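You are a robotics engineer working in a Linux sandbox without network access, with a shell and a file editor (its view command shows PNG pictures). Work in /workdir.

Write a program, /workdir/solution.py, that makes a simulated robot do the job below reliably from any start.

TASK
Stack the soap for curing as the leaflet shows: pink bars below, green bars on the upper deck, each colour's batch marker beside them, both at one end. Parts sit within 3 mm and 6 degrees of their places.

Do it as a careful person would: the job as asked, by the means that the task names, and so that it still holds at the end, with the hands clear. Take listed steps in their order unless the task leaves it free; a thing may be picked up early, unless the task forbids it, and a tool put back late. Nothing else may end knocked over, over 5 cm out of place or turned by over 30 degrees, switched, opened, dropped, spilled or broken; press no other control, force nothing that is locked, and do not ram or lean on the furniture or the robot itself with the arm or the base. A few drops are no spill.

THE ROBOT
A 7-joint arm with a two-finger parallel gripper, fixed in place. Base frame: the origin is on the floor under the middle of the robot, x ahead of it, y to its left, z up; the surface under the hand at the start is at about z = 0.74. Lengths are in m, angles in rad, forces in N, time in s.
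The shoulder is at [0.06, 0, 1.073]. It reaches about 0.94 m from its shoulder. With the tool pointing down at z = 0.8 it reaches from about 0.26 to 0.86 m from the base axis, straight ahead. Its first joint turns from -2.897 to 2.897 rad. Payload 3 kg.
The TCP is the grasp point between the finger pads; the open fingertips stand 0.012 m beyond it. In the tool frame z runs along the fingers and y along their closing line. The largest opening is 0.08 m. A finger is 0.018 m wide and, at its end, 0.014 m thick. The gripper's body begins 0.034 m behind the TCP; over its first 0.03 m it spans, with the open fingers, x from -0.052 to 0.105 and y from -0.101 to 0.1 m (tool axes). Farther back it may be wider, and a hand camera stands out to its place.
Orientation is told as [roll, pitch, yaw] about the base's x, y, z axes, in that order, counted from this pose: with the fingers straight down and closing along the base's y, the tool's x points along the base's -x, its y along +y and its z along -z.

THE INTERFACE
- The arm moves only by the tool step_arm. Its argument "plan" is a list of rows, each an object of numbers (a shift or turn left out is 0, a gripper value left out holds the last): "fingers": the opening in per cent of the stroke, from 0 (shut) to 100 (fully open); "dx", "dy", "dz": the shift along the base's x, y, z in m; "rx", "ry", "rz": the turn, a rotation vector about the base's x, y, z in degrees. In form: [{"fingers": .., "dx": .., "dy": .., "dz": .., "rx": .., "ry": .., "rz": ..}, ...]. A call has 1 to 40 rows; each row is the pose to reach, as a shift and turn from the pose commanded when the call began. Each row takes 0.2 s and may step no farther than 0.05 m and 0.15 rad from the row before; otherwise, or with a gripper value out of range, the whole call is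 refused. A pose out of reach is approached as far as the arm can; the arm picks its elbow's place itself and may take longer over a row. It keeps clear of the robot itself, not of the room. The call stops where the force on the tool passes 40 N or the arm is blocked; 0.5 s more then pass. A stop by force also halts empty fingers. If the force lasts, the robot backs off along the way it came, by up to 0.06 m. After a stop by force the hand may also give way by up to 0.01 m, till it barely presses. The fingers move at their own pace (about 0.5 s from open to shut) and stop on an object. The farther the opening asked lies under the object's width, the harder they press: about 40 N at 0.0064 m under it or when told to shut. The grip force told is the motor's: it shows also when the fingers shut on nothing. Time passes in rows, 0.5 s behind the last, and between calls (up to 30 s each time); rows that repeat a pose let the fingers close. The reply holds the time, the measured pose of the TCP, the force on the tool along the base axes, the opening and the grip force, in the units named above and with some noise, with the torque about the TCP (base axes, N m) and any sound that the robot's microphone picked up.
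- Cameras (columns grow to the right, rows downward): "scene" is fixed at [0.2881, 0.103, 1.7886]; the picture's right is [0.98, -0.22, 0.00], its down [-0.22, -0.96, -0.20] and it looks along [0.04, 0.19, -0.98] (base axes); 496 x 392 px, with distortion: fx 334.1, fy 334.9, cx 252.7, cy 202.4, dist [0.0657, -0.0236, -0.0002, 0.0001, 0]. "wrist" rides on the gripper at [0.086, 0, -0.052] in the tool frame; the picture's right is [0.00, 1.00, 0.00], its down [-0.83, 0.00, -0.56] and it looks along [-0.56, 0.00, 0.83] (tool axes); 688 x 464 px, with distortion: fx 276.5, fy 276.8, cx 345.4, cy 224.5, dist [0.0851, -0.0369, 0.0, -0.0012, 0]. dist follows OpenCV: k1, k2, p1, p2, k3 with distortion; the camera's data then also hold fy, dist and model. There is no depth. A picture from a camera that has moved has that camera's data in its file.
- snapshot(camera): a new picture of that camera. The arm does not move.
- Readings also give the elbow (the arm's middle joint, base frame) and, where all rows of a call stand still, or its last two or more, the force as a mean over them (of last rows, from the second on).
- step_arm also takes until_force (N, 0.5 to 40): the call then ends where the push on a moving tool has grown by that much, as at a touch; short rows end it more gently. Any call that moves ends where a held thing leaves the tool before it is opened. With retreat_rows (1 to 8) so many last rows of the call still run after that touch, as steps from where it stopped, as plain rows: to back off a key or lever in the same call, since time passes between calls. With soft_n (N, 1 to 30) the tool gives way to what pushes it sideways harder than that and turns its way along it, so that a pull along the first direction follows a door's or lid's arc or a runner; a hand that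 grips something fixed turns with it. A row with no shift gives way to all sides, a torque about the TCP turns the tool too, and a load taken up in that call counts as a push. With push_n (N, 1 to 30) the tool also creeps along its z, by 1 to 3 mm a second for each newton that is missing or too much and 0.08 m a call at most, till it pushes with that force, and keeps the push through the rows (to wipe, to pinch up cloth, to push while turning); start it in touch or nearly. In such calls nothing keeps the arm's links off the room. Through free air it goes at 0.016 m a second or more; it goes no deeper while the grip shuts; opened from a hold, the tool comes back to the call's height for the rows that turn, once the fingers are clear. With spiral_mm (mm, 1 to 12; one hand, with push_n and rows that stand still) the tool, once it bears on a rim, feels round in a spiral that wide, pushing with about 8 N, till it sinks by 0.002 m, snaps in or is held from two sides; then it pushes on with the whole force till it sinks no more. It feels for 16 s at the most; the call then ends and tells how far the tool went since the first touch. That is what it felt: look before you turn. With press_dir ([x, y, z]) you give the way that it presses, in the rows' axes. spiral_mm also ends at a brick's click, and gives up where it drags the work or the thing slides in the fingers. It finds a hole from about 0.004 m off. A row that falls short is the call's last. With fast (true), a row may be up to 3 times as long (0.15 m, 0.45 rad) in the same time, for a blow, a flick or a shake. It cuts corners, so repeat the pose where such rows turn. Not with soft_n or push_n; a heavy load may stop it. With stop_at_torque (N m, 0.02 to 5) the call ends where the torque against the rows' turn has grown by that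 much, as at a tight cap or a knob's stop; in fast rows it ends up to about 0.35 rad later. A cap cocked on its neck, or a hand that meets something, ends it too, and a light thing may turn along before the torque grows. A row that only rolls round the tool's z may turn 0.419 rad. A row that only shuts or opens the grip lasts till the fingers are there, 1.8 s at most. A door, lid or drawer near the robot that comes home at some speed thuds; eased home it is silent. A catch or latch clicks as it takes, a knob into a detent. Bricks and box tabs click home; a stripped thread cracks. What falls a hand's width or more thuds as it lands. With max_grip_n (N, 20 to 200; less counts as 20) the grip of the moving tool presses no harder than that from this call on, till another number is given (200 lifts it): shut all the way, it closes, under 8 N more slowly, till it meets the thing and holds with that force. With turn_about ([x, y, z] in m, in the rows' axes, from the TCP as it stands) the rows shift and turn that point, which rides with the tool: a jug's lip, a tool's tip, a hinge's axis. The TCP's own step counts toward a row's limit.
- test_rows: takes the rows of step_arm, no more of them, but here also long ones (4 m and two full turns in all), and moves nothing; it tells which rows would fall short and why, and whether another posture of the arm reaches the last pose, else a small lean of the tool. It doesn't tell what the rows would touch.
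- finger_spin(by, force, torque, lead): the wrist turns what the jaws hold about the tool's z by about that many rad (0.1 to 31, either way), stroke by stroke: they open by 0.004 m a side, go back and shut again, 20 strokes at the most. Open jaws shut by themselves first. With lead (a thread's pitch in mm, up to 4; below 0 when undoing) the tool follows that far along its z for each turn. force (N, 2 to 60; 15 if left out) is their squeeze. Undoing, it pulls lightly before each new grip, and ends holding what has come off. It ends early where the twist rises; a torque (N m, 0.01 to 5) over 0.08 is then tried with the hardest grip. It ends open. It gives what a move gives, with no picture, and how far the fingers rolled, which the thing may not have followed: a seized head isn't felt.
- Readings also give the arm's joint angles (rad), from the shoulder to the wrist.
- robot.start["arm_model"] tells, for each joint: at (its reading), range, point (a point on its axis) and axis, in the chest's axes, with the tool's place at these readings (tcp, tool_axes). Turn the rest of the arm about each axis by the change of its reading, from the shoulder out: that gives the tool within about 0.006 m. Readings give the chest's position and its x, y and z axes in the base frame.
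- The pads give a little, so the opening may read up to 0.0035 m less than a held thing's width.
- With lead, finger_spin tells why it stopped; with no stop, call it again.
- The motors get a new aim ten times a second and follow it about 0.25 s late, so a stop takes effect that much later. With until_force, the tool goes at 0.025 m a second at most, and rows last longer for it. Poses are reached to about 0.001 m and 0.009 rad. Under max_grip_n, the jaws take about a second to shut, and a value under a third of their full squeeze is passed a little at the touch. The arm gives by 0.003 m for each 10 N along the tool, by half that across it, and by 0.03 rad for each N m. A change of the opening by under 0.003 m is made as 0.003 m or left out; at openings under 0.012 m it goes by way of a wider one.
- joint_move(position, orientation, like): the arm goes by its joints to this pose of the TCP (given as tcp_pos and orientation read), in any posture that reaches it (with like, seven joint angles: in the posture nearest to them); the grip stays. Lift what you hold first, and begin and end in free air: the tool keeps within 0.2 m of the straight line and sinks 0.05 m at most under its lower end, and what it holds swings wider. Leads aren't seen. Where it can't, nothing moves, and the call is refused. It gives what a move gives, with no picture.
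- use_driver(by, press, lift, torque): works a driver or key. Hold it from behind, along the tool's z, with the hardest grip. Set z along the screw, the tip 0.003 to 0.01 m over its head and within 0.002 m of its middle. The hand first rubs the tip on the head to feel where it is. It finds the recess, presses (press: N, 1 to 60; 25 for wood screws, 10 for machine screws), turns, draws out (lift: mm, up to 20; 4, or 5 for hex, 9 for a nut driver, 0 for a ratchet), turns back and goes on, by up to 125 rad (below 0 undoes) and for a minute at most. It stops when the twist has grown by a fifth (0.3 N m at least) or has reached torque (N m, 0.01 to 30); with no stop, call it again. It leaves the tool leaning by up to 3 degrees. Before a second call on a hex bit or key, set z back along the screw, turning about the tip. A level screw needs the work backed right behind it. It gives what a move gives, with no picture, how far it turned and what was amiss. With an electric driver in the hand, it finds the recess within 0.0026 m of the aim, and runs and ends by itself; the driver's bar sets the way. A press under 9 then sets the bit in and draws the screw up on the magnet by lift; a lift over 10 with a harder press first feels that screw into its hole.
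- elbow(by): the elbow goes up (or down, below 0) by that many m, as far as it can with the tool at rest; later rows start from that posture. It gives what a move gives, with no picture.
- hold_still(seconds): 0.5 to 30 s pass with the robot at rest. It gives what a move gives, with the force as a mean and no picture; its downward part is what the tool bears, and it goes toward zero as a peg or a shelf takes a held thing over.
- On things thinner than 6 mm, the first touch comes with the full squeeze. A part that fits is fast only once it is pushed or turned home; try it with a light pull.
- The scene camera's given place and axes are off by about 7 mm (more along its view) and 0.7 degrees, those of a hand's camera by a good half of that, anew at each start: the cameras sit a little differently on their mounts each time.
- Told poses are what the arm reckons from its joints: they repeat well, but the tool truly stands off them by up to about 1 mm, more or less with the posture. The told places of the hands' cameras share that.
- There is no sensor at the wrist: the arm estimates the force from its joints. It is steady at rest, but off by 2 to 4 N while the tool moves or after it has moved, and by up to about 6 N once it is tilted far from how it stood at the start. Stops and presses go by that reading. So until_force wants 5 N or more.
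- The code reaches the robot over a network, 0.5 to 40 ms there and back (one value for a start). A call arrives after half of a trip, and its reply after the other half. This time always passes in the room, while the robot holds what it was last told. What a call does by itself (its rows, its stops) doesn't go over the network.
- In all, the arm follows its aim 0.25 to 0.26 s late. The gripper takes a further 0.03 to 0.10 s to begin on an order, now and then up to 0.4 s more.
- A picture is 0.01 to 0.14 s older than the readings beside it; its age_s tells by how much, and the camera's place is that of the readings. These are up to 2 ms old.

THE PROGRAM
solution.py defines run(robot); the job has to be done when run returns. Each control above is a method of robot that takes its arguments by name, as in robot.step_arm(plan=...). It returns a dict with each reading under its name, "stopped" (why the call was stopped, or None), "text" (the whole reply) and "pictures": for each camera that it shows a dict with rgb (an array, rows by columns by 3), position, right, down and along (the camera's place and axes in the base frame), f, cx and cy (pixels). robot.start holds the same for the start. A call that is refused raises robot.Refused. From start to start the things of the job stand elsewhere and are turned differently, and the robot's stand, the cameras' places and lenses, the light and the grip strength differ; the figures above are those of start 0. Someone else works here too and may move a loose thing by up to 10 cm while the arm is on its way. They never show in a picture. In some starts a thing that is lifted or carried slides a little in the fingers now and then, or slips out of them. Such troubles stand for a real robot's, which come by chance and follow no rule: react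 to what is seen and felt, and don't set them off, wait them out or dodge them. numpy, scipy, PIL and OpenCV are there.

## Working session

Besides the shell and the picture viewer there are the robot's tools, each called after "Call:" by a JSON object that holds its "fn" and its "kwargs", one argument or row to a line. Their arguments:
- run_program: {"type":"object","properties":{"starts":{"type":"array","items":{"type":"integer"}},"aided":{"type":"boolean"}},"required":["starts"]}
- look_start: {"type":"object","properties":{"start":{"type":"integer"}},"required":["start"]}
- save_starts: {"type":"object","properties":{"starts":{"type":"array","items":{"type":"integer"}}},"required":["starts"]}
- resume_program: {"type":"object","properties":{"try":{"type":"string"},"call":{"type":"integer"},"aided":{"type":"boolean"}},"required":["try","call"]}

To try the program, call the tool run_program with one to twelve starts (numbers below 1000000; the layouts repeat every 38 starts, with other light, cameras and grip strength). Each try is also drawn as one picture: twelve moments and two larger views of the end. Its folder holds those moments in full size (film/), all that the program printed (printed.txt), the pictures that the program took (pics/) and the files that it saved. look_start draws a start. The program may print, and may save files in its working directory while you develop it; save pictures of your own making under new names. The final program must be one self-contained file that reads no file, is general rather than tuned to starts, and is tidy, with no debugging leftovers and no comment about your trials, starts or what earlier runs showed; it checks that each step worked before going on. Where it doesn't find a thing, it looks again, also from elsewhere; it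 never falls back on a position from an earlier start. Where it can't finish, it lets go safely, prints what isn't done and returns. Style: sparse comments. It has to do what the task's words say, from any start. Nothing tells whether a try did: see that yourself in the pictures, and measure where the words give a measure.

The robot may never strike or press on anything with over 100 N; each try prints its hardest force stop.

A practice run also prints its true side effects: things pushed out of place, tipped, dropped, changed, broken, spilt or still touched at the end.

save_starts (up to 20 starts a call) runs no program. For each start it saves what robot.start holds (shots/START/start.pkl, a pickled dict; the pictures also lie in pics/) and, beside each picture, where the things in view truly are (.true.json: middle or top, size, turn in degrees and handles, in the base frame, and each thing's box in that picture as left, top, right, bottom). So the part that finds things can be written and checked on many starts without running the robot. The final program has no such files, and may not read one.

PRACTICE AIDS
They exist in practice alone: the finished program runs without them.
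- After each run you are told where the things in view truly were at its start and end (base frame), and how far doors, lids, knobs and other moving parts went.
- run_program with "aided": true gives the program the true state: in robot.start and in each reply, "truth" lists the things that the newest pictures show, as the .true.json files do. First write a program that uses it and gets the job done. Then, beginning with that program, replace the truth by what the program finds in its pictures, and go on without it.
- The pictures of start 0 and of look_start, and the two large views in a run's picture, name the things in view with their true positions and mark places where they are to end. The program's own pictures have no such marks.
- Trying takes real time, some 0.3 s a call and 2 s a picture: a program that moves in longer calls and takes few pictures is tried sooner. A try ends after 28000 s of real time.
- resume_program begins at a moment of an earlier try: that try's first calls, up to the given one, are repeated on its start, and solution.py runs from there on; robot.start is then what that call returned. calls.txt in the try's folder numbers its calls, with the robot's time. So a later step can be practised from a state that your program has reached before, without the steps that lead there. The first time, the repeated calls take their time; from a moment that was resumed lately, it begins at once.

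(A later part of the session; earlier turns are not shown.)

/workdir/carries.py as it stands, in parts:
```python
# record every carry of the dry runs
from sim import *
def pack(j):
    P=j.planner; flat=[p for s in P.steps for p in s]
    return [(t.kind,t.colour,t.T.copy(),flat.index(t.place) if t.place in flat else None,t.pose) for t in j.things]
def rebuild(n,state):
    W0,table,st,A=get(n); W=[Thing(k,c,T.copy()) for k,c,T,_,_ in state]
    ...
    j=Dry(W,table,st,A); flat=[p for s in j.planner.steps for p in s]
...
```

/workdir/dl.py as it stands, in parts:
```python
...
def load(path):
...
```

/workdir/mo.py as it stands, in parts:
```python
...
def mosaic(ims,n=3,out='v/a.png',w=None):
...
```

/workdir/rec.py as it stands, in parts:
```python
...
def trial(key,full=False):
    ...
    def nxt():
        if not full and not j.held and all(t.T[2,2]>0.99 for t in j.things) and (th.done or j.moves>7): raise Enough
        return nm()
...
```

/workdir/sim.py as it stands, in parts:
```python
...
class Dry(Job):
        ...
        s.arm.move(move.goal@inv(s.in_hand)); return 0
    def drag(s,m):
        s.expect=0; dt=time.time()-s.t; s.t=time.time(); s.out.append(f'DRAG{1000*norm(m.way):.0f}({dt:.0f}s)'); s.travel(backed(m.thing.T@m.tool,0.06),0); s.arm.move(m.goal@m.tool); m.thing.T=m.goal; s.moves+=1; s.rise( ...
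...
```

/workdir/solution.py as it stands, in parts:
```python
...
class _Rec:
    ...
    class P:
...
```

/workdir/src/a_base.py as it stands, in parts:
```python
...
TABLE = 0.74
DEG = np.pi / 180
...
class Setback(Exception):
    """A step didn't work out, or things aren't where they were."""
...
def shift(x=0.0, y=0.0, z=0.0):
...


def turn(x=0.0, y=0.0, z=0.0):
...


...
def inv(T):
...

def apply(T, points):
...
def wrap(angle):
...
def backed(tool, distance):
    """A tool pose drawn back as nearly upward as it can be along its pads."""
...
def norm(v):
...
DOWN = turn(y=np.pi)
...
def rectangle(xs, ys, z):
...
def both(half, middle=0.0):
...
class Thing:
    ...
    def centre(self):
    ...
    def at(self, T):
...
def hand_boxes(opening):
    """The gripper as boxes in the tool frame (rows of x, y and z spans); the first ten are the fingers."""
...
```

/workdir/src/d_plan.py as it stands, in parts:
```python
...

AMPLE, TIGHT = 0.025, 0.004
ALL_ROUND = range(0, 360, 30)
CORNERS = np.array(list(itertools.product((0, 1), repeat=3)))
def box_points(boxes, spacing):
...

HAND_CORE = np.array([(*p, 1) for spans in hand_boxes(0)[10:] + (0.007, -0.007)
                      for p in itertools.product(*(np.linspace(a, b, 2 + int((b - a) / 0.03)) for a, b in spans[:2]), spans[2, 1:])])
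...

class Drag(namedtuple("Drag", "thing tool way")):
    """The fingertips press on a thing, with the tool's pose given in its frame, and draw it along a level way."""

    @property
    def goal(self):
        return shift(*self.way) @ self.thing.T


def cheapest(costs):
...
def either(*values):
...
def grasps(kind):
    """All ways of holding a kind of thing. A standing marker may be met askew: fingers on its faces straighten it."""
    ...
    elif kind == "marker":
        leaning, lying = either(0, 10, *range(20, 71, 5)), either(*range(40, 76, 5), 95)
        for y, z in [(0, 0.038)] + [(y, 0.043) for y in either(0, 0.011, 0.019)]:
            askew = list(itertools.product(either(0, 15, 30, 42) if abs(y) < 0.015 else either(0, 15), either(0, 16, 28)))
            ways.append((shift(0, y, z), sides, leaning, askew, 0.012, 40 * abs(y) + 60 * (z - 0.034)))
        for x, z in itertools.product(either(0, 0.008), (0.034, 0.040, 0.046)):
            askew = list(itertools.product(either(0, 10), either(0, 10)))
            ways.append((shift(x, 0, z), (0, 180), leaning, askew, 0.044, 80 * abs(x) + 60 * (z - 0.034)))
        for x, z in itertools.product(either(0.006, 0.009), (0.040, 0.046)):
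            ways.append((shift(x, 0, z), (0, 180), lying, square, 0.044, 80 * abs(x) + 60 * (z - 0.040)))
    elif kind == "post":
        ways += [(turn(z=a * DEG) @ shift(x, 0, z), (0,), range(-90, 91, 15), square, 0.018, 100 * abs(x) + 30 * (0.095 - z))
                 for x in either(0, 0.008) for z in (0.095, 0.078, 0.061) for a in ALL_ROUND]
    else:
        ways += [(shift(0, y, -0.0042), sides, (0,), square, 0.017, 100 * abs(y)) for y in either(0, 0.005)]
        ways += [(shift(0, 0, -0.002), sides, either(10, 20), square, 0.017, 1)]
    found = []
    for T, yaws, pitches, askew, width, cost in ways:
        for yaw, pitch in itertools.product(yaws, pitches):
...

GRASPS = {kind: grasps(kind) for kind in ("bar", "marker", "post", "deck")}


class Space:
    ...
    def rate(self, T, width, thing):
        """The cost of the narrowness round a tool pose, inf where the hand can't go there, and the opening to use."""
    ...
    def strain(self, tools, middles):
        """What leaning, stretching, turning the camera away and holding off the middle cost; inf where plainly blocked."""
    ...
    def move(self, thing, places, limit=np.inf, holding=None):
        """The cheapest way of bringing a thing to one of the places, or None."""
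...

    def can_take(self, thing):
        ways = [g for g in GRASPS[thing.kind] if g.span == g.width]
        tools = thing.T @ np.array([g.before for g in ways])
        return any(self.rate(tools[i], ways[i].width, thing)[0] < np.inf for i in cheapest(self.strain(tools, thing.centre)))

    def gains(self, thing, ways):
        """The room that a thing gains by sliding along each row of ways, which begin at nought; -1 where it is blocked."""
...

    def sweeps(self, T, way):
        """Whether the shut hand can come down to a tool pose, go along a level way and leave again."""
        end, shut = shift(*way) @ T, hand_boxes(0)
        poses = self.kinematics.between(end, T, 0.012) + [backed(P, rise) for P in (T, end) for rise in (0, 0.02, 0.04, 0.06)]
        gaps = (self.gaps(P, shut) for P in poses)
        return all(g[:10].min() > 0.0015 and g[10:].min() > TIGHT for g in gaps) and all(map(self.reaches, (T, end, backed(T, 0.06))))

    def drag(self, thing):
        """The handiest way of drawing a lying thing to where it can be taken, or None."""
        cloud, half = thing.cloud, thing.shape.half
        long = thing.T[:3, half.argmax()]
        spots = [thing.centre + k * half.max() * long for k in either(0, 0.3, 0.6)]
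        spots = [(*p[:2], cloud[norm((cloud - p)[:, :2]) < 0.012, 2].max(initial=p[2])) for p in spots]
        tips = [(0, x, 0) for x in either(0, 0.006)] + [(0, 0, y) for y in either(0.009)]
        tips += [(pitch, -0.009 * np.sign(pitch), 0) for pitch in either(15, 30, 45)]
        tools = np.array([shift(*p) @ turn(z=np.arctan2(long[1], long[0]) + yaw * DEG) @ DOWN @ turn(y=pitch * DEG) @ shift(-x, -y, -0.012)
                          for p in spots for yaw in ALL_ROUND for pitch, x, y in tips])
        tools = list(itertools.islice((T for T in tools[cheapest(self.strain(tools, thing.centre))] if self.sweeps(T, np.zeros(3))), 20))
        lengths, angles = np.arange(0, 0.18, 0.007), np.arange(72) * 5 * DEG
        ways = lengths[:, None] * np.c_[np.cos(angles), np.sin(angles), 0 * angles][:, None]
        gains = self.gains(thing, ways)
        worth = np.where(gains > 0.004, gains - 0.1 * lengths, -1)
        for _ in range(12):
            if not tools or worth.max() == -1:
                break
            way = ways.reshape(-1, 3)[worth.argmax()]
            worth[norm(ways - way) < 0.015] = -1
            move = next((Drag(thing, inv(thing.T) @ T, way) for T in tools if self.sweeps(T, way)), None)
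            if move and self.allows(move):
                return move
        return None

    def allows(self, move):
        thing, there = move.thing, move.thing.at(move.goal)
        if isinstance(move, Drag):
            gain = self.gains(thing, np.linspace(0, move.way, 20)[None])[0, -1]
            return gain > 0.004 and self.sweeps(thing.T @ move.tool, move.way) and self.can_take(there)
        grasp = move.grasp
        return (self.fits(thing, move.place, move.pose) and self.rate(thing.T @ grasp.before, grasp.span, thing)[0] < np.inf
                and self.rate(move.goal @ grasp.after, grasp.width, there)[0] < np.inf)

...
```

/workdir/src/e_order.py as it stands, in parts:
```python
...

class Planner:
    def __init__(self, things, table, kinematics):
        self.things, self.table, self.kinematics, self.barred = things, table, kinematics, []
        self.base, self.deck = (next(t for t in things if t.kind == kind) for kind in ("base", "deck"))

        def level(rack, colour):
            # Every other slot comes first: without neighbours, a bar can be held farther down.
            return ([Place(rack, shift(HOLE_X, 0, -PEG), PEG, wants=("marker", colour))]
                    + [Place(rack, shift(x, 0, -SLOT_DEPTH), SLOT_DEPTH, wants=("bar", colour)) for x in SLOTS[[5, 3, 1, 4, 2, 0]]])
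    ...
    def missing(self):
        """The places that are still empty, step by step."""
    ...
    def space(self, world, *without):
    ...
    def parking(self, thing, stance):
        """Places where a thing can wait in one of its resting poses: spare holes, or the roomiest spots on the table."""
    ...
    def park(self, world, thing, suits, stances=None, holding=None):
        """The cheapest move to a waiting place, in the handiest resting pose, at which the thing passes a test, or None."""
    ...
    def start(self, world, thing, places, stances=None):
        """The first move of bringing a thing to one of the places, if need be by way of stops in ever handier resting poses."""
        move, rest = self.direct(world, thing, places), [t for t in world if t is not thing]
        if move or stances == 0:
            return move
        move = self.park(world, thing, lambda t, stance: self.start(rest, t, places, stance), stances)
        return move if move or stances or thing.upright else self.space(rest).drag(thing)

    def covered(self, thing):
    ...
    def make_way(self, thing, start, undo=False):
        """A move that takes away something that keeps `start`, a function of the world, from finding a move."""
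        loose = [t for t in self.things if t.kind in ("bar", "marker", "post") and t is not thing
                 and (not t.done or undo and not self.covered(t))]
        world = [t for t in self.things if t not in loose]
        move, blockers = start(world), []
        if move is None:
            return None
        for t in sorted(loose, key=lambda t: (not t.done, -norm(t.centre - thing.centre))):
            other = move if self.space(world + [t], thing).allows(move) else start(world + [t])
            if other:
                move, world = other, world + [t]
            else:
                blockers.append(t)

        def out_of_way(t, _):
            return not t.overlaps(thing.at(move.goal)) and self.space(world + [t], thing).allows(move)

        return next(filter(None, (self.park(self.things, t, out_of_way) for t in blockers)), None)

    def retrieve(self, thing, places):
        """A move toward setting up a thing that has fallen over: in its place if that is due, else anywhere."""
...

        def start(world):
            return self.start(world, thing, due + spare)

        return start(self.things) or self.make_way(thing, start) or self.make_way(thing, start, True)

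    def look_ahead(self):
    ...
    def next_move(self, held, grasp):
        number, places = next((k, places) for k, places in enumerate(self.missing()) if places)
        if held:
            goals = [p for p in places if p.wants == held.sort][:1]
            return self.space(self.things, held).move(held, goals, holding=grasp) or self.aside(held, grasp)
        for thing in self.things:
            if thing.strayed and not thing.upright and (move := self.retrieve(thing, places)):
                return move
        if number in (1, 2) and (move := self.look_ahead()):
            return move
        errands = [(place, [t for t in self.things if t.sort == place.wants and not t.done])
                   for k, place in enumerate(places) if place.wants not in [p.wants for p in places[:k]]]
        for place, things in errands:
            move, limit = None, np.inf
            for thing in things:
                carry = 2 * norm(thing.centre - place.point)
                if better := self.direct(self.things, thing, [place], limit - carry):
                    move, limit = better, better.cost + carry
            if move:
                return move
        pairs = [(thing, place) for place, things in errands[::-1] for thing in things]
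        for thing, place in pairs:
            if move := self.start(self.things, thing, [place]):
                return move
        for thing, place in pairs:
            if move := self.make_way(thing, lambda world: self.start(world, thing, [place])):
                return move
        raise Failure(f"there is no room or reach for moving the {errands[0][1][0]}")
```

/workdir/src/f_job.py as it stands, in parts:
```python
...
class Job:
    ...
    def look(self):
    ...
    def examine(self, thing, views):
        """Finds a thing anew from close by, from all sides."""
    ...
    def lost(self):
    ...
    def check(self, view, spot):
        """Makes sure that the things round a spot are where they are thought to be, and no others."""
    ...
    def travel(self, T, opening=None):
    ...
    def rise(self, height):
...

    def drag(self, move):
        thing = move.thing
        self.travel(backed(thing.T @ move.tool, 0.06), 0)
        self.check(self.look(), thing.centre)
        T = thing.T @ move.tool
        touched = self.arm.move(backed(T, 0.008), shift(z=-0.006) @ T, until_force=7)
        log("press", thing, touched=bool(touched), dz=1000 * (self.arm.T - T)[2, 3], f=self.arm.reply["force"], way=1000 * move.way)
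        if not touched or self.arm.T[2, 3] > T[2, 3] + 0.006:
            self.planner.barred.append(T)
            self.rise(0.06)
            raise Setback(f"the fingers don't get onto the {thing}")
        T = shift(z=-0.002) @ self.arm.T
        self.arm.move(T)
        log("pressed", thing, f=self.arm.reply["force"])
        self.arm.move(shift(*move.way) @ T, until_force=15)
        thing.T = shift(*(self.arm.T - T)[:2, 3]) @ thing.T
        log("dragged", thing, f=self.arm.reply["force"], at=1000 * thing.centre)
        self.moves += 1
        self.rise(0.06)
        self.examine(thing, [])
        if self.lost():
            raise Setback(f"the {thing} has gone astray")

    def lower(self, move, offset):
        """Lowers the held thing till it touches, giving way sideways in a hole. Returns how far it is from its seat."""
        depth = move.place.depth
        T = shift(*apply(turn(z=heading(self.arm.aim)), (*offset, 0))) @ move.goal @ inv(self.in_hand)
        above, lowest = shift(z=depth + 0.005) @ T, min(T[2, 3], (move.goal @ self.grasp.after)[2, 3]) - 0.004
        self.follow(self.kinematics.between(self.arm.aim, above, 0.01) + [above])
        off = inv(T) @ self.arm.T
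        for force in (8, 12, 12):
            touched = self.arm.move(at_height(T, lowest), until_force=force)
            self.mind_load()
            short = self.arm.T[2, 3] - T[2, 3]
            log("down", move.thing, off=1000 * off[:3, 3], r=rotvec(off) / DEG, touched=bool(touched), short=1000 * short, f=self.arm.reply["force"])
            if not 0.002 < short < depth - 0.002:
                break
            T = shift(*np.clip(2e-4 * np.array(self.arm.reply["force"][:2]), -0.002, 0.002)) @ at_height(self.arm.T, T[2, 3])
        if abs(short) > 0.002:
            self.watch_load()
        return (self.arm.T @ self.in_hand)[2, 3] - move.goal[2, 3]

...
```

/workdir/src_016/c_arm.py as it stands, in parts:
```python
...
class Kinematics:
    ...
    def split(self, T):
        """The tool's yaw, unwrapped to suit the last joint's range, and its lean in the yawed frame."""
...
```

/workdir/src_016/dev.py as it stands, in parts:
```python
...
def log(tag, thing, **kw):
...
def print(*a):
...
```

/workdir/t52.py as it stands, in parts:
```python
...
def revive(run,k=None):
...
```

Call:
{"fn": "resume_program", "kwargs": {
  "try": "016_start82",
  "call": 199
}}

```text
start 82: the program ran to its end; ended at 464 s after 72 calls; force stops 2, the hardest at 40 N; side effects: none; picture: runs/018_start82/film.png
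truly, at the start (base frame, m): rack base middle [0.504, 0.511, 0.754], turned -50.0 degrees; upper deck middle [0.36, 0.369, 0.749], turned -53.0 degrees; rack post middle [0.366, 0.694, 0.804], turned 45.0 degrees; rack post middle [0.332, 0.728, 0.804], turned 45.0 degrees; rack post middle [0.687, 0.373, 0.804], turned 45.0 degrees; rack post middle [0.721, 0.339, 0.804], turned 45.0 degrees; pink soap bar middle [0.194, 0.5, 0.773], turned 42.0 degrees; pink soap bar middle [0.118, 0.613, 0.773], turned 26.0 degrees; pink soap bar middle [0.542, 0.159, 0.773], turned 38.0 degrees; pink soap bar middle [0.236, 0.652, 0.773], turned 29.0 degrees; pink soap bar middle [0.619, 0.309, 0.773], turned 50.0 degrees; pink soap bar middle [0.703, 0.208, 0.773], turned 52.0 degrees; pink batch marker middle [0.372, 0.822, 0.765], turned -90.0 degrees; green soap bar middle [0.158, 0.567, 0.773], turned 39.0 degrees; green soap bar middle [0.483, 0.194, 0.773], turned 50.0 degrees; green soap bar middle [0.605, 0.115, 0.773], turned -90.0 degrees
truly, at the end (base frame, m): rack base middle [0.504, 0.511, 0.754], turned -50.0 degrees; upper deck middle [0.361, 0.369, 0.749], turned -53.0 degrees; rack post middle [0.366, 0.694, 0.804], turned 45.0 degrees; rack post middle [0.265, 0.494, 0.806], turned 23.0 degrees; pink soap bar middle [0.46, 0.563, 0.793], turned 41.0 degrees; pink soap bar middle [0.49, 0.529, 0.793], turned 40.0 degrees; pink soap bar middle [0.578, 0.421, 0.793], turned 40.0 degrees; pink soap bar middle [0.52, 0.493, 0.793], turned 40.0 degrees; pink soap bar middle [0.43, 0.599, 0.793], turned 39.0 degrees; pink soap bar middle [0.548, 0.458, 0.793], turned 39.0 degrees; pink batch marker middle [0.515, 0.359, 0.748], turned -115.0 degrees; green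 soap bar middle [0.158, 0.567, 0.773], turned 39.0 degrees; green soap bar middle [0.705, 0.228, 0.773], turned 90.0 degrees; green soap bar middle [0.605, 0.115, 0.773], turned -90.0 degrees; green soap bar middle [0.271, 0.588, 0.773], turned 51.0 degrees; green soap bar middle [0.226, 0.657, 0.773], turned 180.0 degrees
[17] ** pressed [-3.3 -0.2 10.2] [480.7 379.3 769.8] [488.8 378.7 748.3]
[19] ** moved [-5.3  1.3 12.7] [485.9 369.9 769.7] 
[21] ** moved [-4.3  2.2 10.2] [491.7 359.2 769.6] 
[33] ** now [ 12.1 -10.7  -0.6]
[37] ** pressed [-6.8 -0.9 25.8] [492.4 369.7 769.6] [500.9 368.  747.7]
[39] ** STOP stopped in row 3: the force on the tool passed its limit at 40 N (the readings are from after the stop); the commanded pose is now the measured one
[39] ** moved [ 0.3 -0.9  1.8] [495.1 365.7 769.8]  N
stopped in row 3: the force on the tool passed its limit at 40 N (the readings are from after the stop); the commanded pose is now the measured on
[41] ** STOP stopped in row 3: the force on the tool passed its limit at 40 N (the readings are from after the stop); the commanded pose is now the measured one
[41] ** moved [0.  0.7 1.3] [499.3 363.1 769.8] 
[53] ** now [ 5.3 -3.   0.6]
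[56] ** pressed [-2.8  0.3 11.2] [497.8 365.6 769.8] [506.1 365.  748.3]
[58] ** moved [-4.3  2.6 10.2] [502.5 356.8 769.9] 
[60] ** moved [-5.   3.1 10.9] [509.2 346.3 769.3] 
[72] ** now [ 8.1 -6.7 -0.5]
[72] ** Not finished: test over.
73 calls, 24 pictures, 170 s, cpu 31 s
```

```bash
cd /workdir; python - <<'E'
p='/workdir/src/d_plan.py'; s=open(p).read()
a=s.index("    def drag(self, thing):"); b=s.index("    def allows(self, move):")
s=s[:a]+'''    def pushers(self, thing, ahead):
        """Tool poses with the shut fingertips just behind a thing, the handiest first."""
        frame = shift(*thing.centre[:2]) @ turn(z=ahead)
        cloud, tools, costs = apply(inv(frame), thing.cloud), [], []
        for yaw, pitch in itertools.product(ALL_ROUND, either(0, 15, 30, 45)):
            R = turn(z=yaw * DEG) @ DOWN @ turn(y=pitch * DEG)
            tips = apply(R, FINGERTIPS)
            for aside, z in itertools.product(either(0, 0.005), TABLE + np.array([0.003, 0.009, 0.0155, 0.0205, 0.031])):
                T = shift(0, aside - (R @ (0, 0, 0.012, 1))[1], z - tips[:, 2].min()) @ R
                points = apply(T, FINGERTIPS)
                met = cloud[(cloud[:, 2] > z - 0.001) & (abs(cloud[:, 1] - aside) < 0.016)]
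                top = met[:, 2].max(initial=0)
                if top > z + 0.002:
                    tools.append(frame @ shift(met[:, 0].min() - points[points[:, 2] < top + 0.002, 0].max() - RUN_UP) @ T)
                    costs.append(0.006 / (top - z) + 50 * abs(aside) + 0.5 * (yaw % 90 > 0))
        tools = np.reshape(tools, (-1, 4, 4))
        tools = tools[cheapest(self.strain(tools, tools[:, :3, 3]) + costs)]
        return list(itertools.islice((T for T in tools if self.sweeps(T, np.zeros(3))), 12))

    def push(self, thing):
        """The handiest way of pushing a lying thing along one of its axes to where it can be taken, or None."""
        long = thing.T[:2, thing.shape.half.argmax()] if thing.kind == "post" else max(thing.T[:2, 1:3].T, key=norm)
        axes = np.arctan2(long[1], long[0]) + np.arange(4) * np.pi / 2
        angles, lengths = (axes[:, None] + np.arange(-20, 21, 5) * DEG).ravel(), np.arange(0, 0.19, 0.007)
        ways = lengths[:, None] * np.c_[np.cos(angles), np.sin(angles), 0 * angles][:, None]
        costs = np.where(self.slides(thing, ways) & (lengths > 0.02), lengths + 0.1 * abs(wrap(4 * (angles - axes[0])) / 4)[:, None], np.inf)
        tools = [self.pushers(thing, ahead) if np.isfinite(part).any() else [] for ahead, part in zip(axes, np.split(costs, 4))]
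        costs[np.repeat([not found for found in tools], 9)] = np.inf
        while np.isfinite(costs).any():
            i, k = np.unravel_index(costs.argmin(), costs.shape)
            costs[norm(ways - ways[i, k]) < 0.015] = np.inf
            if self.frees(thing, ways[i, k]):
                for T in tools[i // 9]:
                    if self.allows(move := Push(thing, inv(thing.T) @ T, ways[i, k])):
                        return move
        return None

'''+s[b:]
a=s.index("    def can_take(self, thing):"); b=s.index("    def sweeps(self, T, way):")
s=s[:a]+'''    def frees(self, thing, way):
        """Whether a thing can be taken once it has gone a way, and also if it falls short."""
        ways = [g for g in GRASPS[thing.kind] if g.span == g.width]
        before = np.array([g.before for g in ways])

        def can_take(there):
            tools = there.T @ before
            return any(self.rate(tools[i], ways[i].width, there)[0] < 1 for i in cheapest(self.strain(tools, there.centre))[:40])

        return all(can_take(thing.at(shift(*(k * way)) @ thing.T)) for k in (1, 1 - 0.012 / norm(way)))

    def slides(self, thing, ways):
        """How far a thing can slide along each row of ways, which begin at nought; it may graze what it lies against."""
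        points = thing.cloud[::len(thing.shape.cloud) // 150] + ways[:, :, None]
        margin = self.table.margin(points).min(-1)
        free = margin > min(margin[0, 0] - 0.001, 0.02)
        for other in self.things:
            if norm(other.centre - thing.centre) < other.shape.radius + thing.shape.radius + 0.2:
                gap = (abs(apply(inv(other.T), points) - other.shape.centre) - other.shape.half).max(-1).min(-1)
                free &= gap > min(gap[0, 0] - 0.003, 0.002)
        return np.minimum.accumulate(free, 1)

'''+s[b:]
s=s.replace('''        if isinstance(move, Drag):
            gain = self.gains(thing, np.linspace(0, move.way, 20)[None])[0, -1]
            return gain > 0.004 and self.sweeps(thing.T @ move.tool, move.way) and self.can_take(there)
''','''        if isinstance(move, Push):
            return (self.sweeps(thing.T @ move.tool, move.way) and self.slides(thing, np.linspace(0, move.way, 20)[None]).all()
                    and self.frees(thing, move.way))
''')
s=s.replace('''class Drag(namedtuple("Drag", "thing tool way")):
    """The fingertips press on a thing, with the tool's pose given in its frame, and draw it along a level way."""''','''class Push(namedtuple("Push", "thing tool way")):
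    """The shut fingers push a thing along a level way, from a tool pose given in its frame."""''')
s=s.replace("AMPLE, TIGHT = 0.025, 0.004\n","AMPLE, TIGHT, RUN_UP = 0.025, 0.004, 0.003\n")
s=s.replace("HAND_CORE = ","FINGERTIPS = box_points(hand_boxes(0)[:10], 0.02)\nHAND_CORE = ",1)
s=s.replace('''        for x, z in itertools.product(either(0.006, 0.009), (0.040, 0.046)):
            ways.append((shift(x, 0, z), (0, 180), lying, square, 0.044, 80 * abs(x) + 60 * (z - 0.040)))
''','''        for x, z in itertools.product(either(0.006, 0.009), (0.027, 0.034, 0.040, 0.046)):
            ways.append((shift(x, 0, z), (0, 180), lying, square, 0.044, 80 * abs(x) + 60 * abs(z - 0.040)))
        ways += [(turn(y=a * DEG) @ shift(-np.sign(a) * -0.0255, 0, 0.007) , sides, either(0, 15), square, 0.051, 2) for a in ()]
''')
open(p,'w').write(s)
p='/workdir/src/e_order.py'; s=open(p).read()
s=s.replace("self.space(rest).drag(thing)","self.space(rest).push(thing)")
open(p,'w').write(s)
p='/workdir/src/f_job.py'; s=open(p).read()
a=s.index("    def drag(self, move):"); b=s.index("    def lower(self, move, offset):")
s=s[:a]+'''    def push(self, move):
        thing = move.thing
        self.travel(backed(thing.T @ move.tool, 0.06), 0)
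        view = self.look()
        self.check(view, thing.centre)
        T = thing.T @ move.tool
        if self.arm.move(backed(T, 0.04), T, rest=1, until_force=7):
            self.planner.barred.append(T)
            self.rise(0.06)
            raise Setback(f"the hand met something on its way down behind the {thing}")
        stopped = self.arm.move(shift(*move.way) @ T, until_force=10)
        thing.T = shift(*(self.arm.T - T)[:2, 3]) @ thing.T
        log("pushed", thing, stopped=bool(stopped), way=1000 * move.way, at=1000 * thing.centre, lean=np.arccos(-T[2, 2]) / DEG)
        self.moves += 1
        self.arm.move(shift(*(-RUN_UP * move.way / norm(move.way))) @ self.arm.aim)
        self.rise(0.06)
        self.examine(thing, [])
        if self.lost():
            raise Setback(f"the {thing} has gone astray")

'''+s[b:]
s=s.replace('''isinstance(move, Drag):
                    self.drag(move)''','''isinstance(move, Push):
                    self.push(move)''')
open(p,'w').write(s)
p='/workdir/sim.py'; s=open(p).read()
s=s.replace("def drag(s,m)","def push(s,m)").replace("DRAG","PUSH")
open(p,'w').write(s)
E
grep -n "for a in ()" src/d_plan.py
```

```text
82:        ways += [(turn(y=a * DEG) @ shift(-np.sign(a) * -0.0255, 0, 0.007) , sides, either(0, 15), square, 0.051, 2) for a in ()]
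```

```bash
cd /workdir; python - <<'E'
p='/workdir/src/d_plan.py'; s=open(p).read()
s=s.replace('''        ways += [(turn(y=a * DEG) @ shift(-np.sign(a) * -0.0255, 0, 0.007) , sides, either(0, 15), square, 0.051, 2) for a in ()]
''','''        ways += [(shift(s * 0.009, 0, 0.0255) @ turn(y=s * 90 * DEG), sides, either(0, 15, 30), square, 0.051, 2) for s in (-1, 1)]
''')
open(p,'w').write(s)
E
export OMP_NUM_THREADS=1 OPENBLAS_NUM_THREADS=1; python t52.py 016_start86 & python t52.py 016_start82 014_start47; wait; (python carries.py c0.pkl 0 1 2 3 4 5 6 7 8 9 > o0.txt & python carries.py c1.pkl 10 11 12 13 14 15 16 17 18 19 > o1.txt; wait); cat o0.txt o1.txt | cut -c1-170; cat drop.py
```

```text
016_start86 3.104923963546753 FAIL there is no room or reach for moving the post
016_start82 45.31642150878906 gB>table(9s) PUSH140(2s) PUSH21(3s) PUSH21(3s) P>deck PUSH21(3s) PUSH35(3s) PUSH21(3s) FAIL there is no room or reach for moving the pink marker
014_start47 270.34942388534546 pB4>table gM>holder pB pB4>table pB pB4>table pB pB4>table pB pB4>table pB pB4>table pB pB4>table pB pB4>table pB pB4>table pB pB4>table pB pB4>table pB pB4>table pB pB4>table pB pB4>table pB pB4>table pB pB4>table pB pB4>table pB pB4>table pB pB4>table pB pB4>table pB pB4>table pB pB4>table pB pB4>table pB pB4>table pB pB4>table pB pB4>table pB pB4>table pB pB4>table pB pB4>table pB pB4>table pB pB4>table pB pB4>table pB pB4>table pB pB4>table pB pB4>table FAIL too many setbacks
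0 24 moves 31s 1134 rows low 46/46 0.1s n=21 pB4 pB5 gB/15,15>table gB>table PUSH63(2s) pM>table pM10/25,70>holder pM5/25,25 gB4
1 19 moves 14s 959 rows low 38/38 0.1s n=21 pB5 gM4/25,25 gB4
2 19 moves 14s 928 rows low 38/38 0.1s n=21 pB4 gB4
3 21 moves 18s 1023 rows low 42/42 0.1s n=21 pB5 pB5 P>deck pM4/25,25 gB/15,15>table gM4/30,30 gB4
4 19 moves 13s 929 rows low 38/38 0.1s n=21 pB4 pB5 gB5/15,15
5 19 moves 12s 922 rows low 38/38 0.1s n=20 pM4/22,20 pB4 pB6 gB5/15,15
6 21 moves 15s 1003 rows low 42/42 0.1s n=20 pB4 P>deck pM14/30,10>deck gB4
7 19 moves 12s 905 rows low 38/38 0.1s n=21 pM/20,20 pB4 pB4 gB5 gB5/15,15
8 19 moves 13s 902 rows low 38/38 0.1s n=19 pB5 pB5 gB5/15,15
9 23 moves 14s 1117 rows low 44/46 0.1s n=20 pB5 P>deck P/15,15>deck gM7/30,30>holder gB>table gB5/15,15
10 19 moves 11s 905 rows low 38/38 0.1s n=20 pM11/34,20 pB4 gM/25,25 gB5
11 20 moves 13s 1008 rows low 38/40 0.1s n=22 pM/14,10 pB4 pB5 gB4>table gM/19,10
12 21 moves 13s 1006 rows low 42/42 0.1s n=20 pB4 pB5 gB>table gB4>table gB5/15,15
13 19 moves 15s 911 rows low 38/38 0.1s n=20 pB4 pB4 gM4/29,25 gB4 gB5/15,15
14 20 moves 12s 941 rows low 40/40 0.1s n=20 pB4 pB5 gB>table gB5/15,15
15 20 moves 13s 1024 rows low 40/40 0.1s n=23 pB4 pB5 pB5 gB4>table gB5/15,15
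16 22 moves 19s 1094 rows low 44/44 0.1s n=21 pB4 pB4 gB>table P>deck pM15/57,55>holder gM/20,20 gB5/15,15 gB7/15,15
17 20 moves 11s 1030 rows low 40/40 0.1s n=22 pB5 pB5 gB>table gB5 gB6/15,15
18 20 moves 14s 992 rows low 38/40 0.1s n=20 gB6/15,15>table gB4
19 19 moves 12s 888 rows low 38/38 0.1s n=19 pB4 pB5 gM4 gB5/15,15
# drop a carried thing in a small physics model made of my own shapes
from sim import *
import mujoco
C=pickle.load(open('c0.pkl','rb'))+pickle.load(open('c1.pkl','rb'))
def quat(T): x,y,z,w=Rotation.from_matrix(T[:3,:3]).as_quat(); return f'{w} {x} {y} {z}'
def vec(v): return ' '.join(map(str,v))
def geoms(kind):
    B=lambda b:f'<geom type="box" pos="{vec(b.mean(1))}" size="{vec((b[:,1]-b[:,0])/2)}"/>'
    Cy=lambda r,a,b:f'<geom type="cylinder" pos="0 0 {(a+b)/2}" size="{r} {(b-a)/2}" condim="6"/>'
    if kind=='bar': return B(np.array([both(.013),both(.044),(0,.066)]))
    if kind=='post': return Cy(.009,.013,.108)+Cy(.0045,0,.121)
    if kind=='marker': return B(SHAPES[kind].boxes[0])+Cy(.009,.013,.021)+Cy(.0045,0,.013)
    if kind=='leaflet': return '<geom type="mesh" mesh="leaf"/>'
    return ''.join(B(b) for b in SHAPES[kind].boxes)
def drop(seed,kind):
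    rng=np.random.default_rng(seed); CC=[c for c in C if c[1][c[2]][0]==kind]
    w=np.array([len(c[4]) for c in CC],float); n,state,h,H,rows=CC[rng.choice(len(CC),p=w/w.sum())]
    table=get(n)[1]; k=rng.integers(0,len(rows)-3); T=rows[k]@H; v=(rows[k+1][:3,3]-rows[k][:3,3])/0.2
    state=[list(s) for s in state]; state[h][2:4]=T,None
    free=[i for i,s in enumerate(state) if s[0]=='bar' or i==h]
    xml=f'<mujoco><option timestep="0.001" cone="elliptic" impratio="3"/><default><geom friction="0.7 0.005 0.0003" solref="0.005 0.8" density="900"/></default><asset><mesh name="leaf" vertex="{vec(SHAPES["leaflet"].solids[0].corners.ravel())}"/></asset><worldbody><geom type="plane" size="3 3 1"/>'
    xml+=f'<body pos="{vec(table.T[:3,3])}" quat="{quat(table.T)}"><geom type="box" pos="0 0 -0.02" size="{vec(table.half)} 0.02"/></body>'
    for i,s in enumerate(state): xml+=f'<body pos="{vec(s[2][:3,3])}" quat="{quat(s[2])}">'+'<freejoint/>'*(i in free)+geoms(s[0])+'</body>'
    m=mujoco.MjModel.from_xml_string(xml+'</worldbody></mujoco>'); d=mujoco.MjData(m); a=6*free.index(h)
    om=rng.normal(0,0.5,3)+rows[k][:3,1]*rng.normal(0,1.5)+rotvec(rows[k+1]@inv(rows[k]))/0.2
    d.qvel[a:a+3]=v-np.cross(om,T[:3,:3]@SHAPES[kind].centre); d.qvel[a+3:a+6]=om@T[:3,:3]
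    mujoco.mj_step(m,d,2500)
    for q,i in zip(d.qpos.reshape(-1,7),free):
        P=shift(*q[:3]); P[:3,:3]=Rotation.from_quat(q[[4,5,6,3]]).as_matrix(); dd,aa=apart(P,state[i][2])
        if i==h or dd>0.004 or aa>0.1:
            if state[i][0]=='post': P=P@turn(z=np.arctan2(P[2,1],P[2,0])+np.pi)
            state[i][2:4]=P,None
    return n,state,h
if __name__=='__main__':
    out={}
    for kind,N in (('bar',120),('post',60),('marker',60),('deck',24)):
        for s in range(N): out[kind,s]=drop(s,kind)
        R=[out[kind,s] for s in range(N)]; T=np.array([st[h][2] for n,st,h in R]); low=np.array([apply(t,SHAPES[kind].cloud)[:,2].min() for t in T])
        ax=abs(T[:,2,:3]); print(kind,'floor',(low<0.5).sum(),'upright',(T[:,2,2]>.99).sum(),'upside',(T[:,2,2]<-.99).sum(),'flat',(ax[:,0]>.99).sum(),'on end',(ax[:,1]>.99).sum(),'tilted',(ax.max(1)<.99).sum(),'raised',(low>TABLE+.004).sum(),flush=True)
    pickle.dump(out,open('drops.pkl','wb'))
```

```bash
cd /workdir; cat > t53.py <<'E'
from t52 import *
for run in ('016_start86','014_start47'):
    j=revive(run); P=j.planner; th=[t for t in j.things if not t.upright and t.kind=='post'][0]; B=inv(P.base.T)
    print(run,np.round(1000*apply(B@th.T,[(0,0,0),(0,0,0.121)])),[(str(t),np.round(1000*apply(B,t.T[:3,3])[:2])) for t in j.things if t.kind in('holder','leaflet')])
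    w=[t for t in j.things if t.kind not in('bar','marker','post')]
    sp=P.space(w); long=th.T[:2,2]; axes = np.arctan2(long[1], long[0]) + np.arange(4) * np.pi / 2
    angles, lengths = (axes[:, None] + np.arange(-20, 21, 5) * DEG).ravel(), np.arange(0, 0.19, 0.007)
    ways = lengths[:, None] * np.c_[np.cos(angles), np.sin(angles), 0 * angles][:, None]
    fr=sp.slides(th,ways); print(fr.sum(1).reshape(4,9))
    for a in axes: 
        ts=sp.pushers(th,a); print(len(ts),[(np.round(1000*apply(B,T[:3,3])),round(np.degrees(np.arccos(-T[2,2])))) for T in ts[:2]])
    i=fr.sum(1).argmax(); print([int(sp.frees(th,w)) for w in ways[i,3:]])
E
python t53.py | cut -c1-250
```

```text
016_start86 [[-178.  -49.  -19.]
 [-198.   70.  -19.]] [('leaflet', array([-33.,  84.])), ('holder', array([275.,  50.])), ('holder', array([-271.,    6.]))]
[[ 1  1  1  1  1  1  1  1  1]
 [ 1  1  1  1  1  1  1  1  1]
 [ 2  3  3 28 21  2  2  2  1]
 [ 1  1  1  1  1  1  1  1  1]]
12 [(array([-175.,  -67.,  -13.]), 0), (array([-175.,  -69.,  -13.]), 0)]
0 []
0 []
0 []
[0, 0, 0, 0, 0, 0, 1, 1, 1, 1, 1, 1, 1, 1, 1, 1, 1, 1, 1, 1, 1, 1, 1, 1, 1]
014_start47 [[221.   5. -19.]
 [163. 111. -19.]] [('leaflet', array([-69., 132.])), ('holder', array([267.,  78.])), ('holder', array([-280.,   62.]))]
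[[ 2  2  2  5  5  4  5  5  5]
 [ 3  2  2  2  2  2  2  2  2]
 [ 5  5 28 28 28  3  3  3  3]
 [ 1  1  1  1  1  1  1  1  1]]
12 [(array([229., -10., -13.]), 0), (array([226.,  -5., -13.]), 0)]
0 []
12 [(array([165., 108.,   1.]), 15), (array([161., 105.,   1.]), 15)]
11 [(array([189.,  57.,   1.]), 15), (array([192.,  53.,   1.]), 15)]
[0, 0, 1, 1, 1, 1, 1, 1, 1, 1, 1, 1, 1, 1, 1, 1, 1, 1, 1, 1, 1, 1, 1, 1, 1]
```

```bash
cd /workdir; python - <<'E'
p='/workdir/src/e_order.py'; s=open(p).read()
s=s.replace('''        move = self.park(world, thing, lambda t, stance: self.start(rest, t, places, stance), stances)
        return move if move or stances or thing.upright else self.space(rest).push(thing)
''','''        return self.park(world, thing, lambda t, stance: self.start(rest, t, places, stance), stances)

    def push(self, world, thing):
        space = self.space(world, thing)
        return None if thing.upright or space.can_take(thing) else space.push(thing)
''')
s=s.replace('''        def start(world):
            return self.start(world, thing, due + spare)

        return start(self.things) or self.make_way(thing, start) or self.make_way(thing, start, True)
''','''        starts = [lambda world: self.start(world, thing, due + spare), lambda world: self.push(world, thing)]
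        return first(start(self.things) for start in starts) or first(self.make_way(thing, start, undo) for undo in (False, True) for start in starts)
''')
s=s.replace("return next(filter(None, (self.park(self.things, t, out_of_way) for t in blockers)), None)","return first(self.park(self.things, t, out_of_way) for t in blockers)")
s=s.replace('''        for thing, place in pairs:
            if move := self.start(self.things, thing, [place]):
                return move
        for thing, place in pairs:
            if move := self.make_way(thing, lambda world: self.start(world, thing, [place])):
                return move
        raise Failure''','''        move = (first(self.start(self.things, thing, [place]) for thing, place in pairs)
                or first(self.make_way(thing, lambda world: self.start(world, thing, [place])) for thing, place in pairs)
                or first(self.retrieve(thing, places) for thing, _ in pairs if not thing.upright))
        if move:
            return move
        raise Failure''')
s=s.replace('''class Planner:''','''def first(options):
    return next(filter(None, options), None)


class Planner:''')
open(p,'w').write(s)
p='/workdir/src/d_plan.py'; s=open(p).read()
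a=s.index("    def frees(self, thing, way):"); b=s.index("    def slides(self, thing, ways):")
s=s[:a]+'''    def can_take(self, thing, limit=np.inf):
        tools = thing.T @ SQUARE[thing.kind][0]
        return any(self.rate(tools[i], SQUARE[thing.kind][1][i], thing)[0] < limit for i in cheapest(self.strain(tools, thing.centre))[:60])

    def frees(self, thing, way):
        """Whether a thing can be taken once it has gone a way, and also if it falls short."""
        return all(self.can_take(thing.at(shift(*(k * way)) @ thing.T), 1) for k in (1, 1 - 0.012 / norm(way)))

'''+s[b:]
s=s.replace('''GRASPS = {kind: grasps(kind) for kind in ("bar", "marker", "post", "deck")}
''','''GRASPS = {kind: grasps(kind) for kind in ("bar", "marker", "post", "deck")}
SQUARE = {kind: [np.array(v) for v in zip(*((g.before, g.width) for g in ways if g.span == g.width))] for kind, ways in GRASPS.items()}
''')
open(p,'w').write(s)
E
cat > t53.py <<'E'
from t52 import *
j=revive('016_start82'); P=j.planner; th=[t for t in j.things if not t.upright and t.kind=='marker'][0]; B=inv(P.base.T)
print(np.round(B@th.T,3)); sp=P.space(j.things,th); print(sp.can_take(th))
for st in (0,1):
    pl=P.parking(th,st); m=sp.move(th,pl); print(st,len(pl),m and (m.cost,m.grasp.width))
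pl=P.parking(th,1); rest=[t for t in j.things if t is not th]
for p in pl:
    m=sp.move(th,[p]); print(np.round(1000*apply(B,p.point)),p.cost,m and round(m.cost,1), m and bool(P.start(rest,th.at(m.goal),P.missing()[0][:1],1)))
E
python t53.py | cut -c1-250;  python t52.py 016_start82
```

```text
[[-0.079 -0.43   0.899  0.069]
 [-0.038  0.903  0.429 -0.106]
 [-0.996  0.    -0.087 -0.018]
 [ 0.     0.     0.     1.   ]]
False
0 14 None
1 12 None
[ 276. -212.  -18.] 1.0928571428571439 None None
[199. -18. -18.] 1.1247776315874582 None None
[ 126. -104.  -18.] 1.1289693747123626 None None
[204. -78. -18.] 1.1654187678700785 None None
[ -75. -102.  -18.] 1.2134575439965714 None None
[-224. -235.  -18.] 1.219913429011518 None None
[  66. -110.  -18.] 1.2507296992084118 None None
[-15. -97. -18.] 1.2944427313658493 None None
[ 209. -137.  -18.] 1.3469083828534298 None None
[259. 208. -18.] 1.3729117865615286 None None
[-126. -124.  -18.] 1.3796169437943255 None None
[-315. -289.  -18.] 1.4142857142857146 None None
016_start82 25.611560821533203 gB>table(8s) PUSH140(2s) gB>table pM>table pM15/20,75>deck pM/25,25>deck pM P P P P D gM gB gB gB gB gB gB
```

```bash
cd /workdir; export OMP_NUM_THREADS=1 OPENBLAS_NUM_THREADS=1; python drop.py; sed -i 's/j.moves>7/j.moves>11/; s/if not full and not j.held and all/if j.moves>14: raise Failure("LOOP")\n        if not full and not j.held and all/' rec.py; timeout 500 python rec.py post:0-30; sort -k2 -n rec.txt | cut -c1-170
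```

```text
bar floor 0 upright 77 upside 0 flat 13 on end 1 tilted 29 raised 28
post floor 0 upright 7 upside 0 flat 40 on end 0 tilted 13 raised 20
marker floor 0 upright 9 upside 2 flat 25 on end 6 tilted 18 raised 11
deck floor 0 upright 16 upside 6 flat 0 on end 0 tilted 2 raised 3
{'post': Counter({True: 27, False: 3})}
post 0 True L12 b at [169 -13  52] z=[-0.6 -0.   0.8] 1mv 0s P/6,30
post 1 True L9 b at [-180 -110    9] z=[-1.  0.  0.] 3mv 5s gB>table gB/15,15>table P10/15,75
post 2 True L5 b at [229  25  76] z=[-0. -0.  1.] 1mv 0s P
post 3 True L2 b at [-229   29   76] z=[-0.  0.  1.] 1mv 0s P
post 4 True L18 b at [-145   10   65] z=[-0.8  0.   0.5] 2mv 5s P>deck P10/26,60
post 5 True L16 b at [-274   26   76] z=[-0. -0.  1.] 6mv 6s P>deck pM15/57,55>holder pM P P P
post 6 True L10 b at [-223   70   29] z=[-1.  -0.   0.2] 5mv 12s P gB>table gB>table PUSH77(2s) P6/19,60
post 7 True L12 b at [166 -10  52] z=[-0.6 -0.   0.8] 1mv 0s P/6,30
post 8 True L6 b at [180  93   9] z=[-1. -0.  0.] 12mv 28s P>deck PUSH63(1s) P5>table P14/15,75>deck pM/20,20 pB pB P P
post 9 True L16 b at [ 143 -172   27] z=[-1. -0.  0.] 1mv 1s P8/45,45
post 10 True L18 b at [255 -57   9] z=[-1. -0.  0.] 2mv 3s PUSH21(2s) P8/30,60
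post 11 True L3 b at [  98 -233   27] z=[-1. -0.  0.] 6mv 3s P11/30,60>deck pM4/25,25 gB/15,15>table P P P
post 12 True L5 b at [-195  -70    9] z=[-1.  0. -0.] 2mv 3s gB>table P9/30,60
post 13 True L16 b at [138 -64  37] z=[-1.  0. -0.] 1mv 0s P7/30,60
post 14 True L16 b at [208 -47   9] z=[-1.  0. -0.] 4mv 8s P>deck gB>table gB>table P8/45,45
post 15 True L13 b at [-189  -97    9] z=[-1. -0. -0.] 3mv 5s gB>table P>table P8/45,45
post 16 False L10 b at [ 102 -122    9] z=[-1.  0.  0.] 15mv 83s pB pB5>table pB pB5>table pB pB5>table pB pB5>table FAIL LOOP
post 17 True L16 b at [ 167 -209   78] z=[-0.  0.  1.] 1mv 0s P
post 18 True L7 b at [227 -47   9] z=[-1. -0. -0.] 2mv 3s gB>table P8/30,60
post 19 True L8 b at [243 -22  19] z=[-1.  -0.  -0.2] 2mv 3s P>deck P6/17,60
post 20 True L5 b at [229 -62   9] z=[-1. -0.  0.] 3mv 9s gB>table PUSH21(2s) P10/15,75
post 21 True L15 b at [192 -80   9] z=[-1. -0.  0.] 4mv 18s gB>table(8s) gB>table PUSH63(2s) P7/45,45
post 22 True L7 b at [-178  -15    9] z=[-1. -0.  0.] 4mv 10s P>deck gB>table PUSH42(2s) P10/15,75
post 23 True L13 b at [-263  -29   18] z=[-1.  -0.  -0.2] 2mv 2s P14/29,75>deck P
post 24 True L6 b at [-172  -69    9] z=[-1.  0.  0.] 2mv 3s gB>table P8/30,60
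post 25 False L3 b at [132  53   9] z=[-1. -0.  0.] 2mv 11s P P FAIL post
post 26 True L9 b at [203  -6   9] z=[-1. -0.  0.] 8mv 11s pB4>table pM>base P11/30,60>holder pM pB P P P/15,15
post 27 True L13 b at [210  15  28] z=[-1.  -0.   0.1] 8mv 17s P>holder pM>deck gB>table gB>table P13/31,75>deck pM/20,20 P P
post 28 True L16 b at [ 122 -139   27] z=[-1.  0. -0.] 1mv 1s P8/30,60
post 29 False L1 b at [116  47   9] z=[-1. -0.  0.] 2mv 15s P P FAIL post
```

```bash
cd /workdir; cat > tv.py <<'E'
from carries import *
from mo import mosaic
def top(j,title=''):
    im=np.full((400,520,3),255,np.uint8); B=inv(j.planner.base.T); col=dict(pink=(150,120,255),green=(90,200,90),brown=(20,60,150),wood=(130,190,230),white=(200,200,200))
    px=lambda p:np.round(np.c_[260+600*p[:,0],170-600*p[:,1]]).astype(np.int32)
    cv2.polylines(im,[px(apply(B@j.planner.table.T,np.array(rectangle(both(.394),both(.309),0))))],True,(200,100,0))
    for t in sorted(j.things,key=lambda t:t.centre[2]*(t.kind!='leaflet')):
        for s in t.shape.solids:
            h=cv2.convexHull(px(apply(B@t.T,s.corners))); cv2.fillConvexPoly(im,h,col[t.colour]); cv2.polylines(im,[h],True,(0,0,0) if t.upright else (0,0,255))
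    cv2.circle(im,tuple(px(apply(B,j.kinematics.shoulder[None]))[0].tolist()),8,(0,0,0),-1); cv2.putText(im,title,(5,15),0,0.5,(0,0,0)); return im
if __name__=='__main__':
    from t52 import revive
    D=pickle.load(open('drops.pkl','rb')); ims=[]
    for a in sys.argv[1:]:
        if ':' in a: k,i=a.split(':'); n,state,h=D[k,int(i)]; ims.append(top(rebuild(n,state),a))
        else: ims.append(top(revive(a),a))
    mosaic(ims,3)
E
python tv.py post:16 post:25 post:29 014_start47 016_start86 post:8
```

```text
(no output)
```

View /workdir/v/a.png

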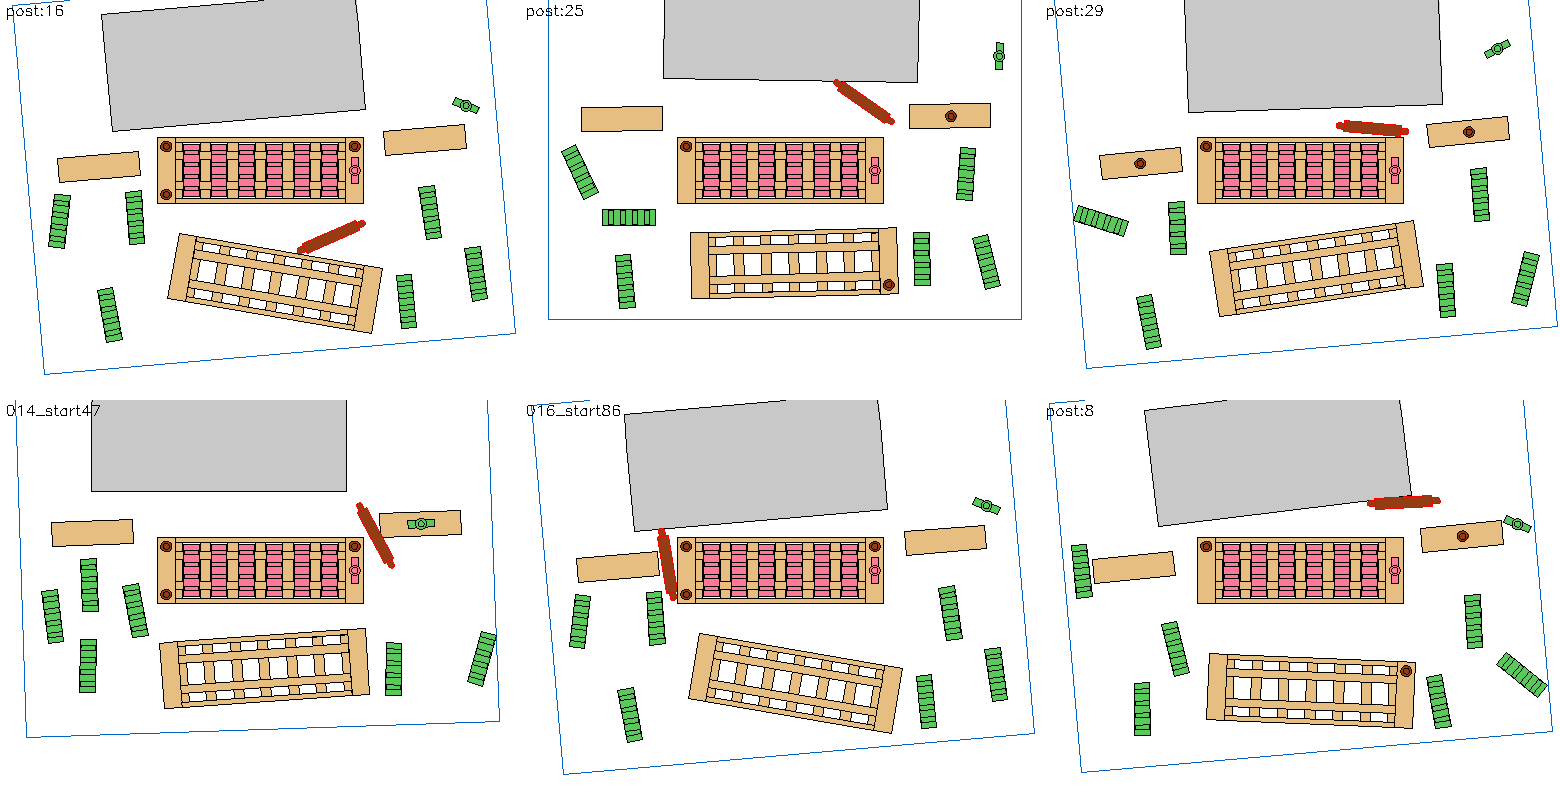

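```bash
cd /workdir; cat > t53.py <<'E'
from t52 import *
from carries import rebuild
D=pickle.load(open('drops.pkl','rb'))
for j in (rebuild(*D['post',16][:2]),revive('014_start47')):
    P=j.planner; th=[t for t in j.things if not t.upright and t.kind=='post'][0]; B=inv(P.base.T)
    nm=lambda t:f'{t}{np.round(1000*apply(B,t.centre)[:2])}'
    due=P.missing()[1]; bare=[t for t in j.things if t.kind not in('bar','marker','post') or t.done]
    for name,w in (('all',j.things),('bare',bare)):
        sp=P.space(w,th); t0=time.time(); m=P.start(w,th,due+P.parking(th,0)); t1=time.time(); p=sp.push(th)
        print(name,'take',sp.can_take(th),'start',m and (m.cost,m.place.wants),round(t1-t0,1),'push',p and np.round(1000*B[:3,:3]@p.way),round(time.time()-t1,1))
        long=th.T[:2,2]; axes = np.arctan2(long[1], long[0]) + np.arange(4) * np.pi / 2
        angles, lengths = (axes[:, None] + np.arange(-20, 21, 5) * DEG).ravel(), np.arange(0, 0.19, 0.007)
        ways = lengths[:, None] * np.c_[np.cos(angles), np.sin(angles), 0 * angles][:, None]
        fr=sp.slides(th,ways); print('  slides',fr.sum(1).reshape(4,9).max(1),'pushers',[len(sp.pushers(th,a)) for a in axes])
E
python t53.py | cut -c1-250
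```

```text
all take False start None 0.3 push None 1.3
  slides [ 2  1 15  6] pushers [12, 12, 0, 12]
bare take False start None 0.3 push None 1.2
  slides [ 2  1 28  6] pushers [12, 12, 0, 12]
all take False start None 0.3 push None 0.6
  slides [ 5  3 28  1] pushers [12, 0, 0, 0]
bare take False start None 0.2 push None 0.5
  slides [ 5  3 28  1] pushers [12, 0, 0, 0]
```

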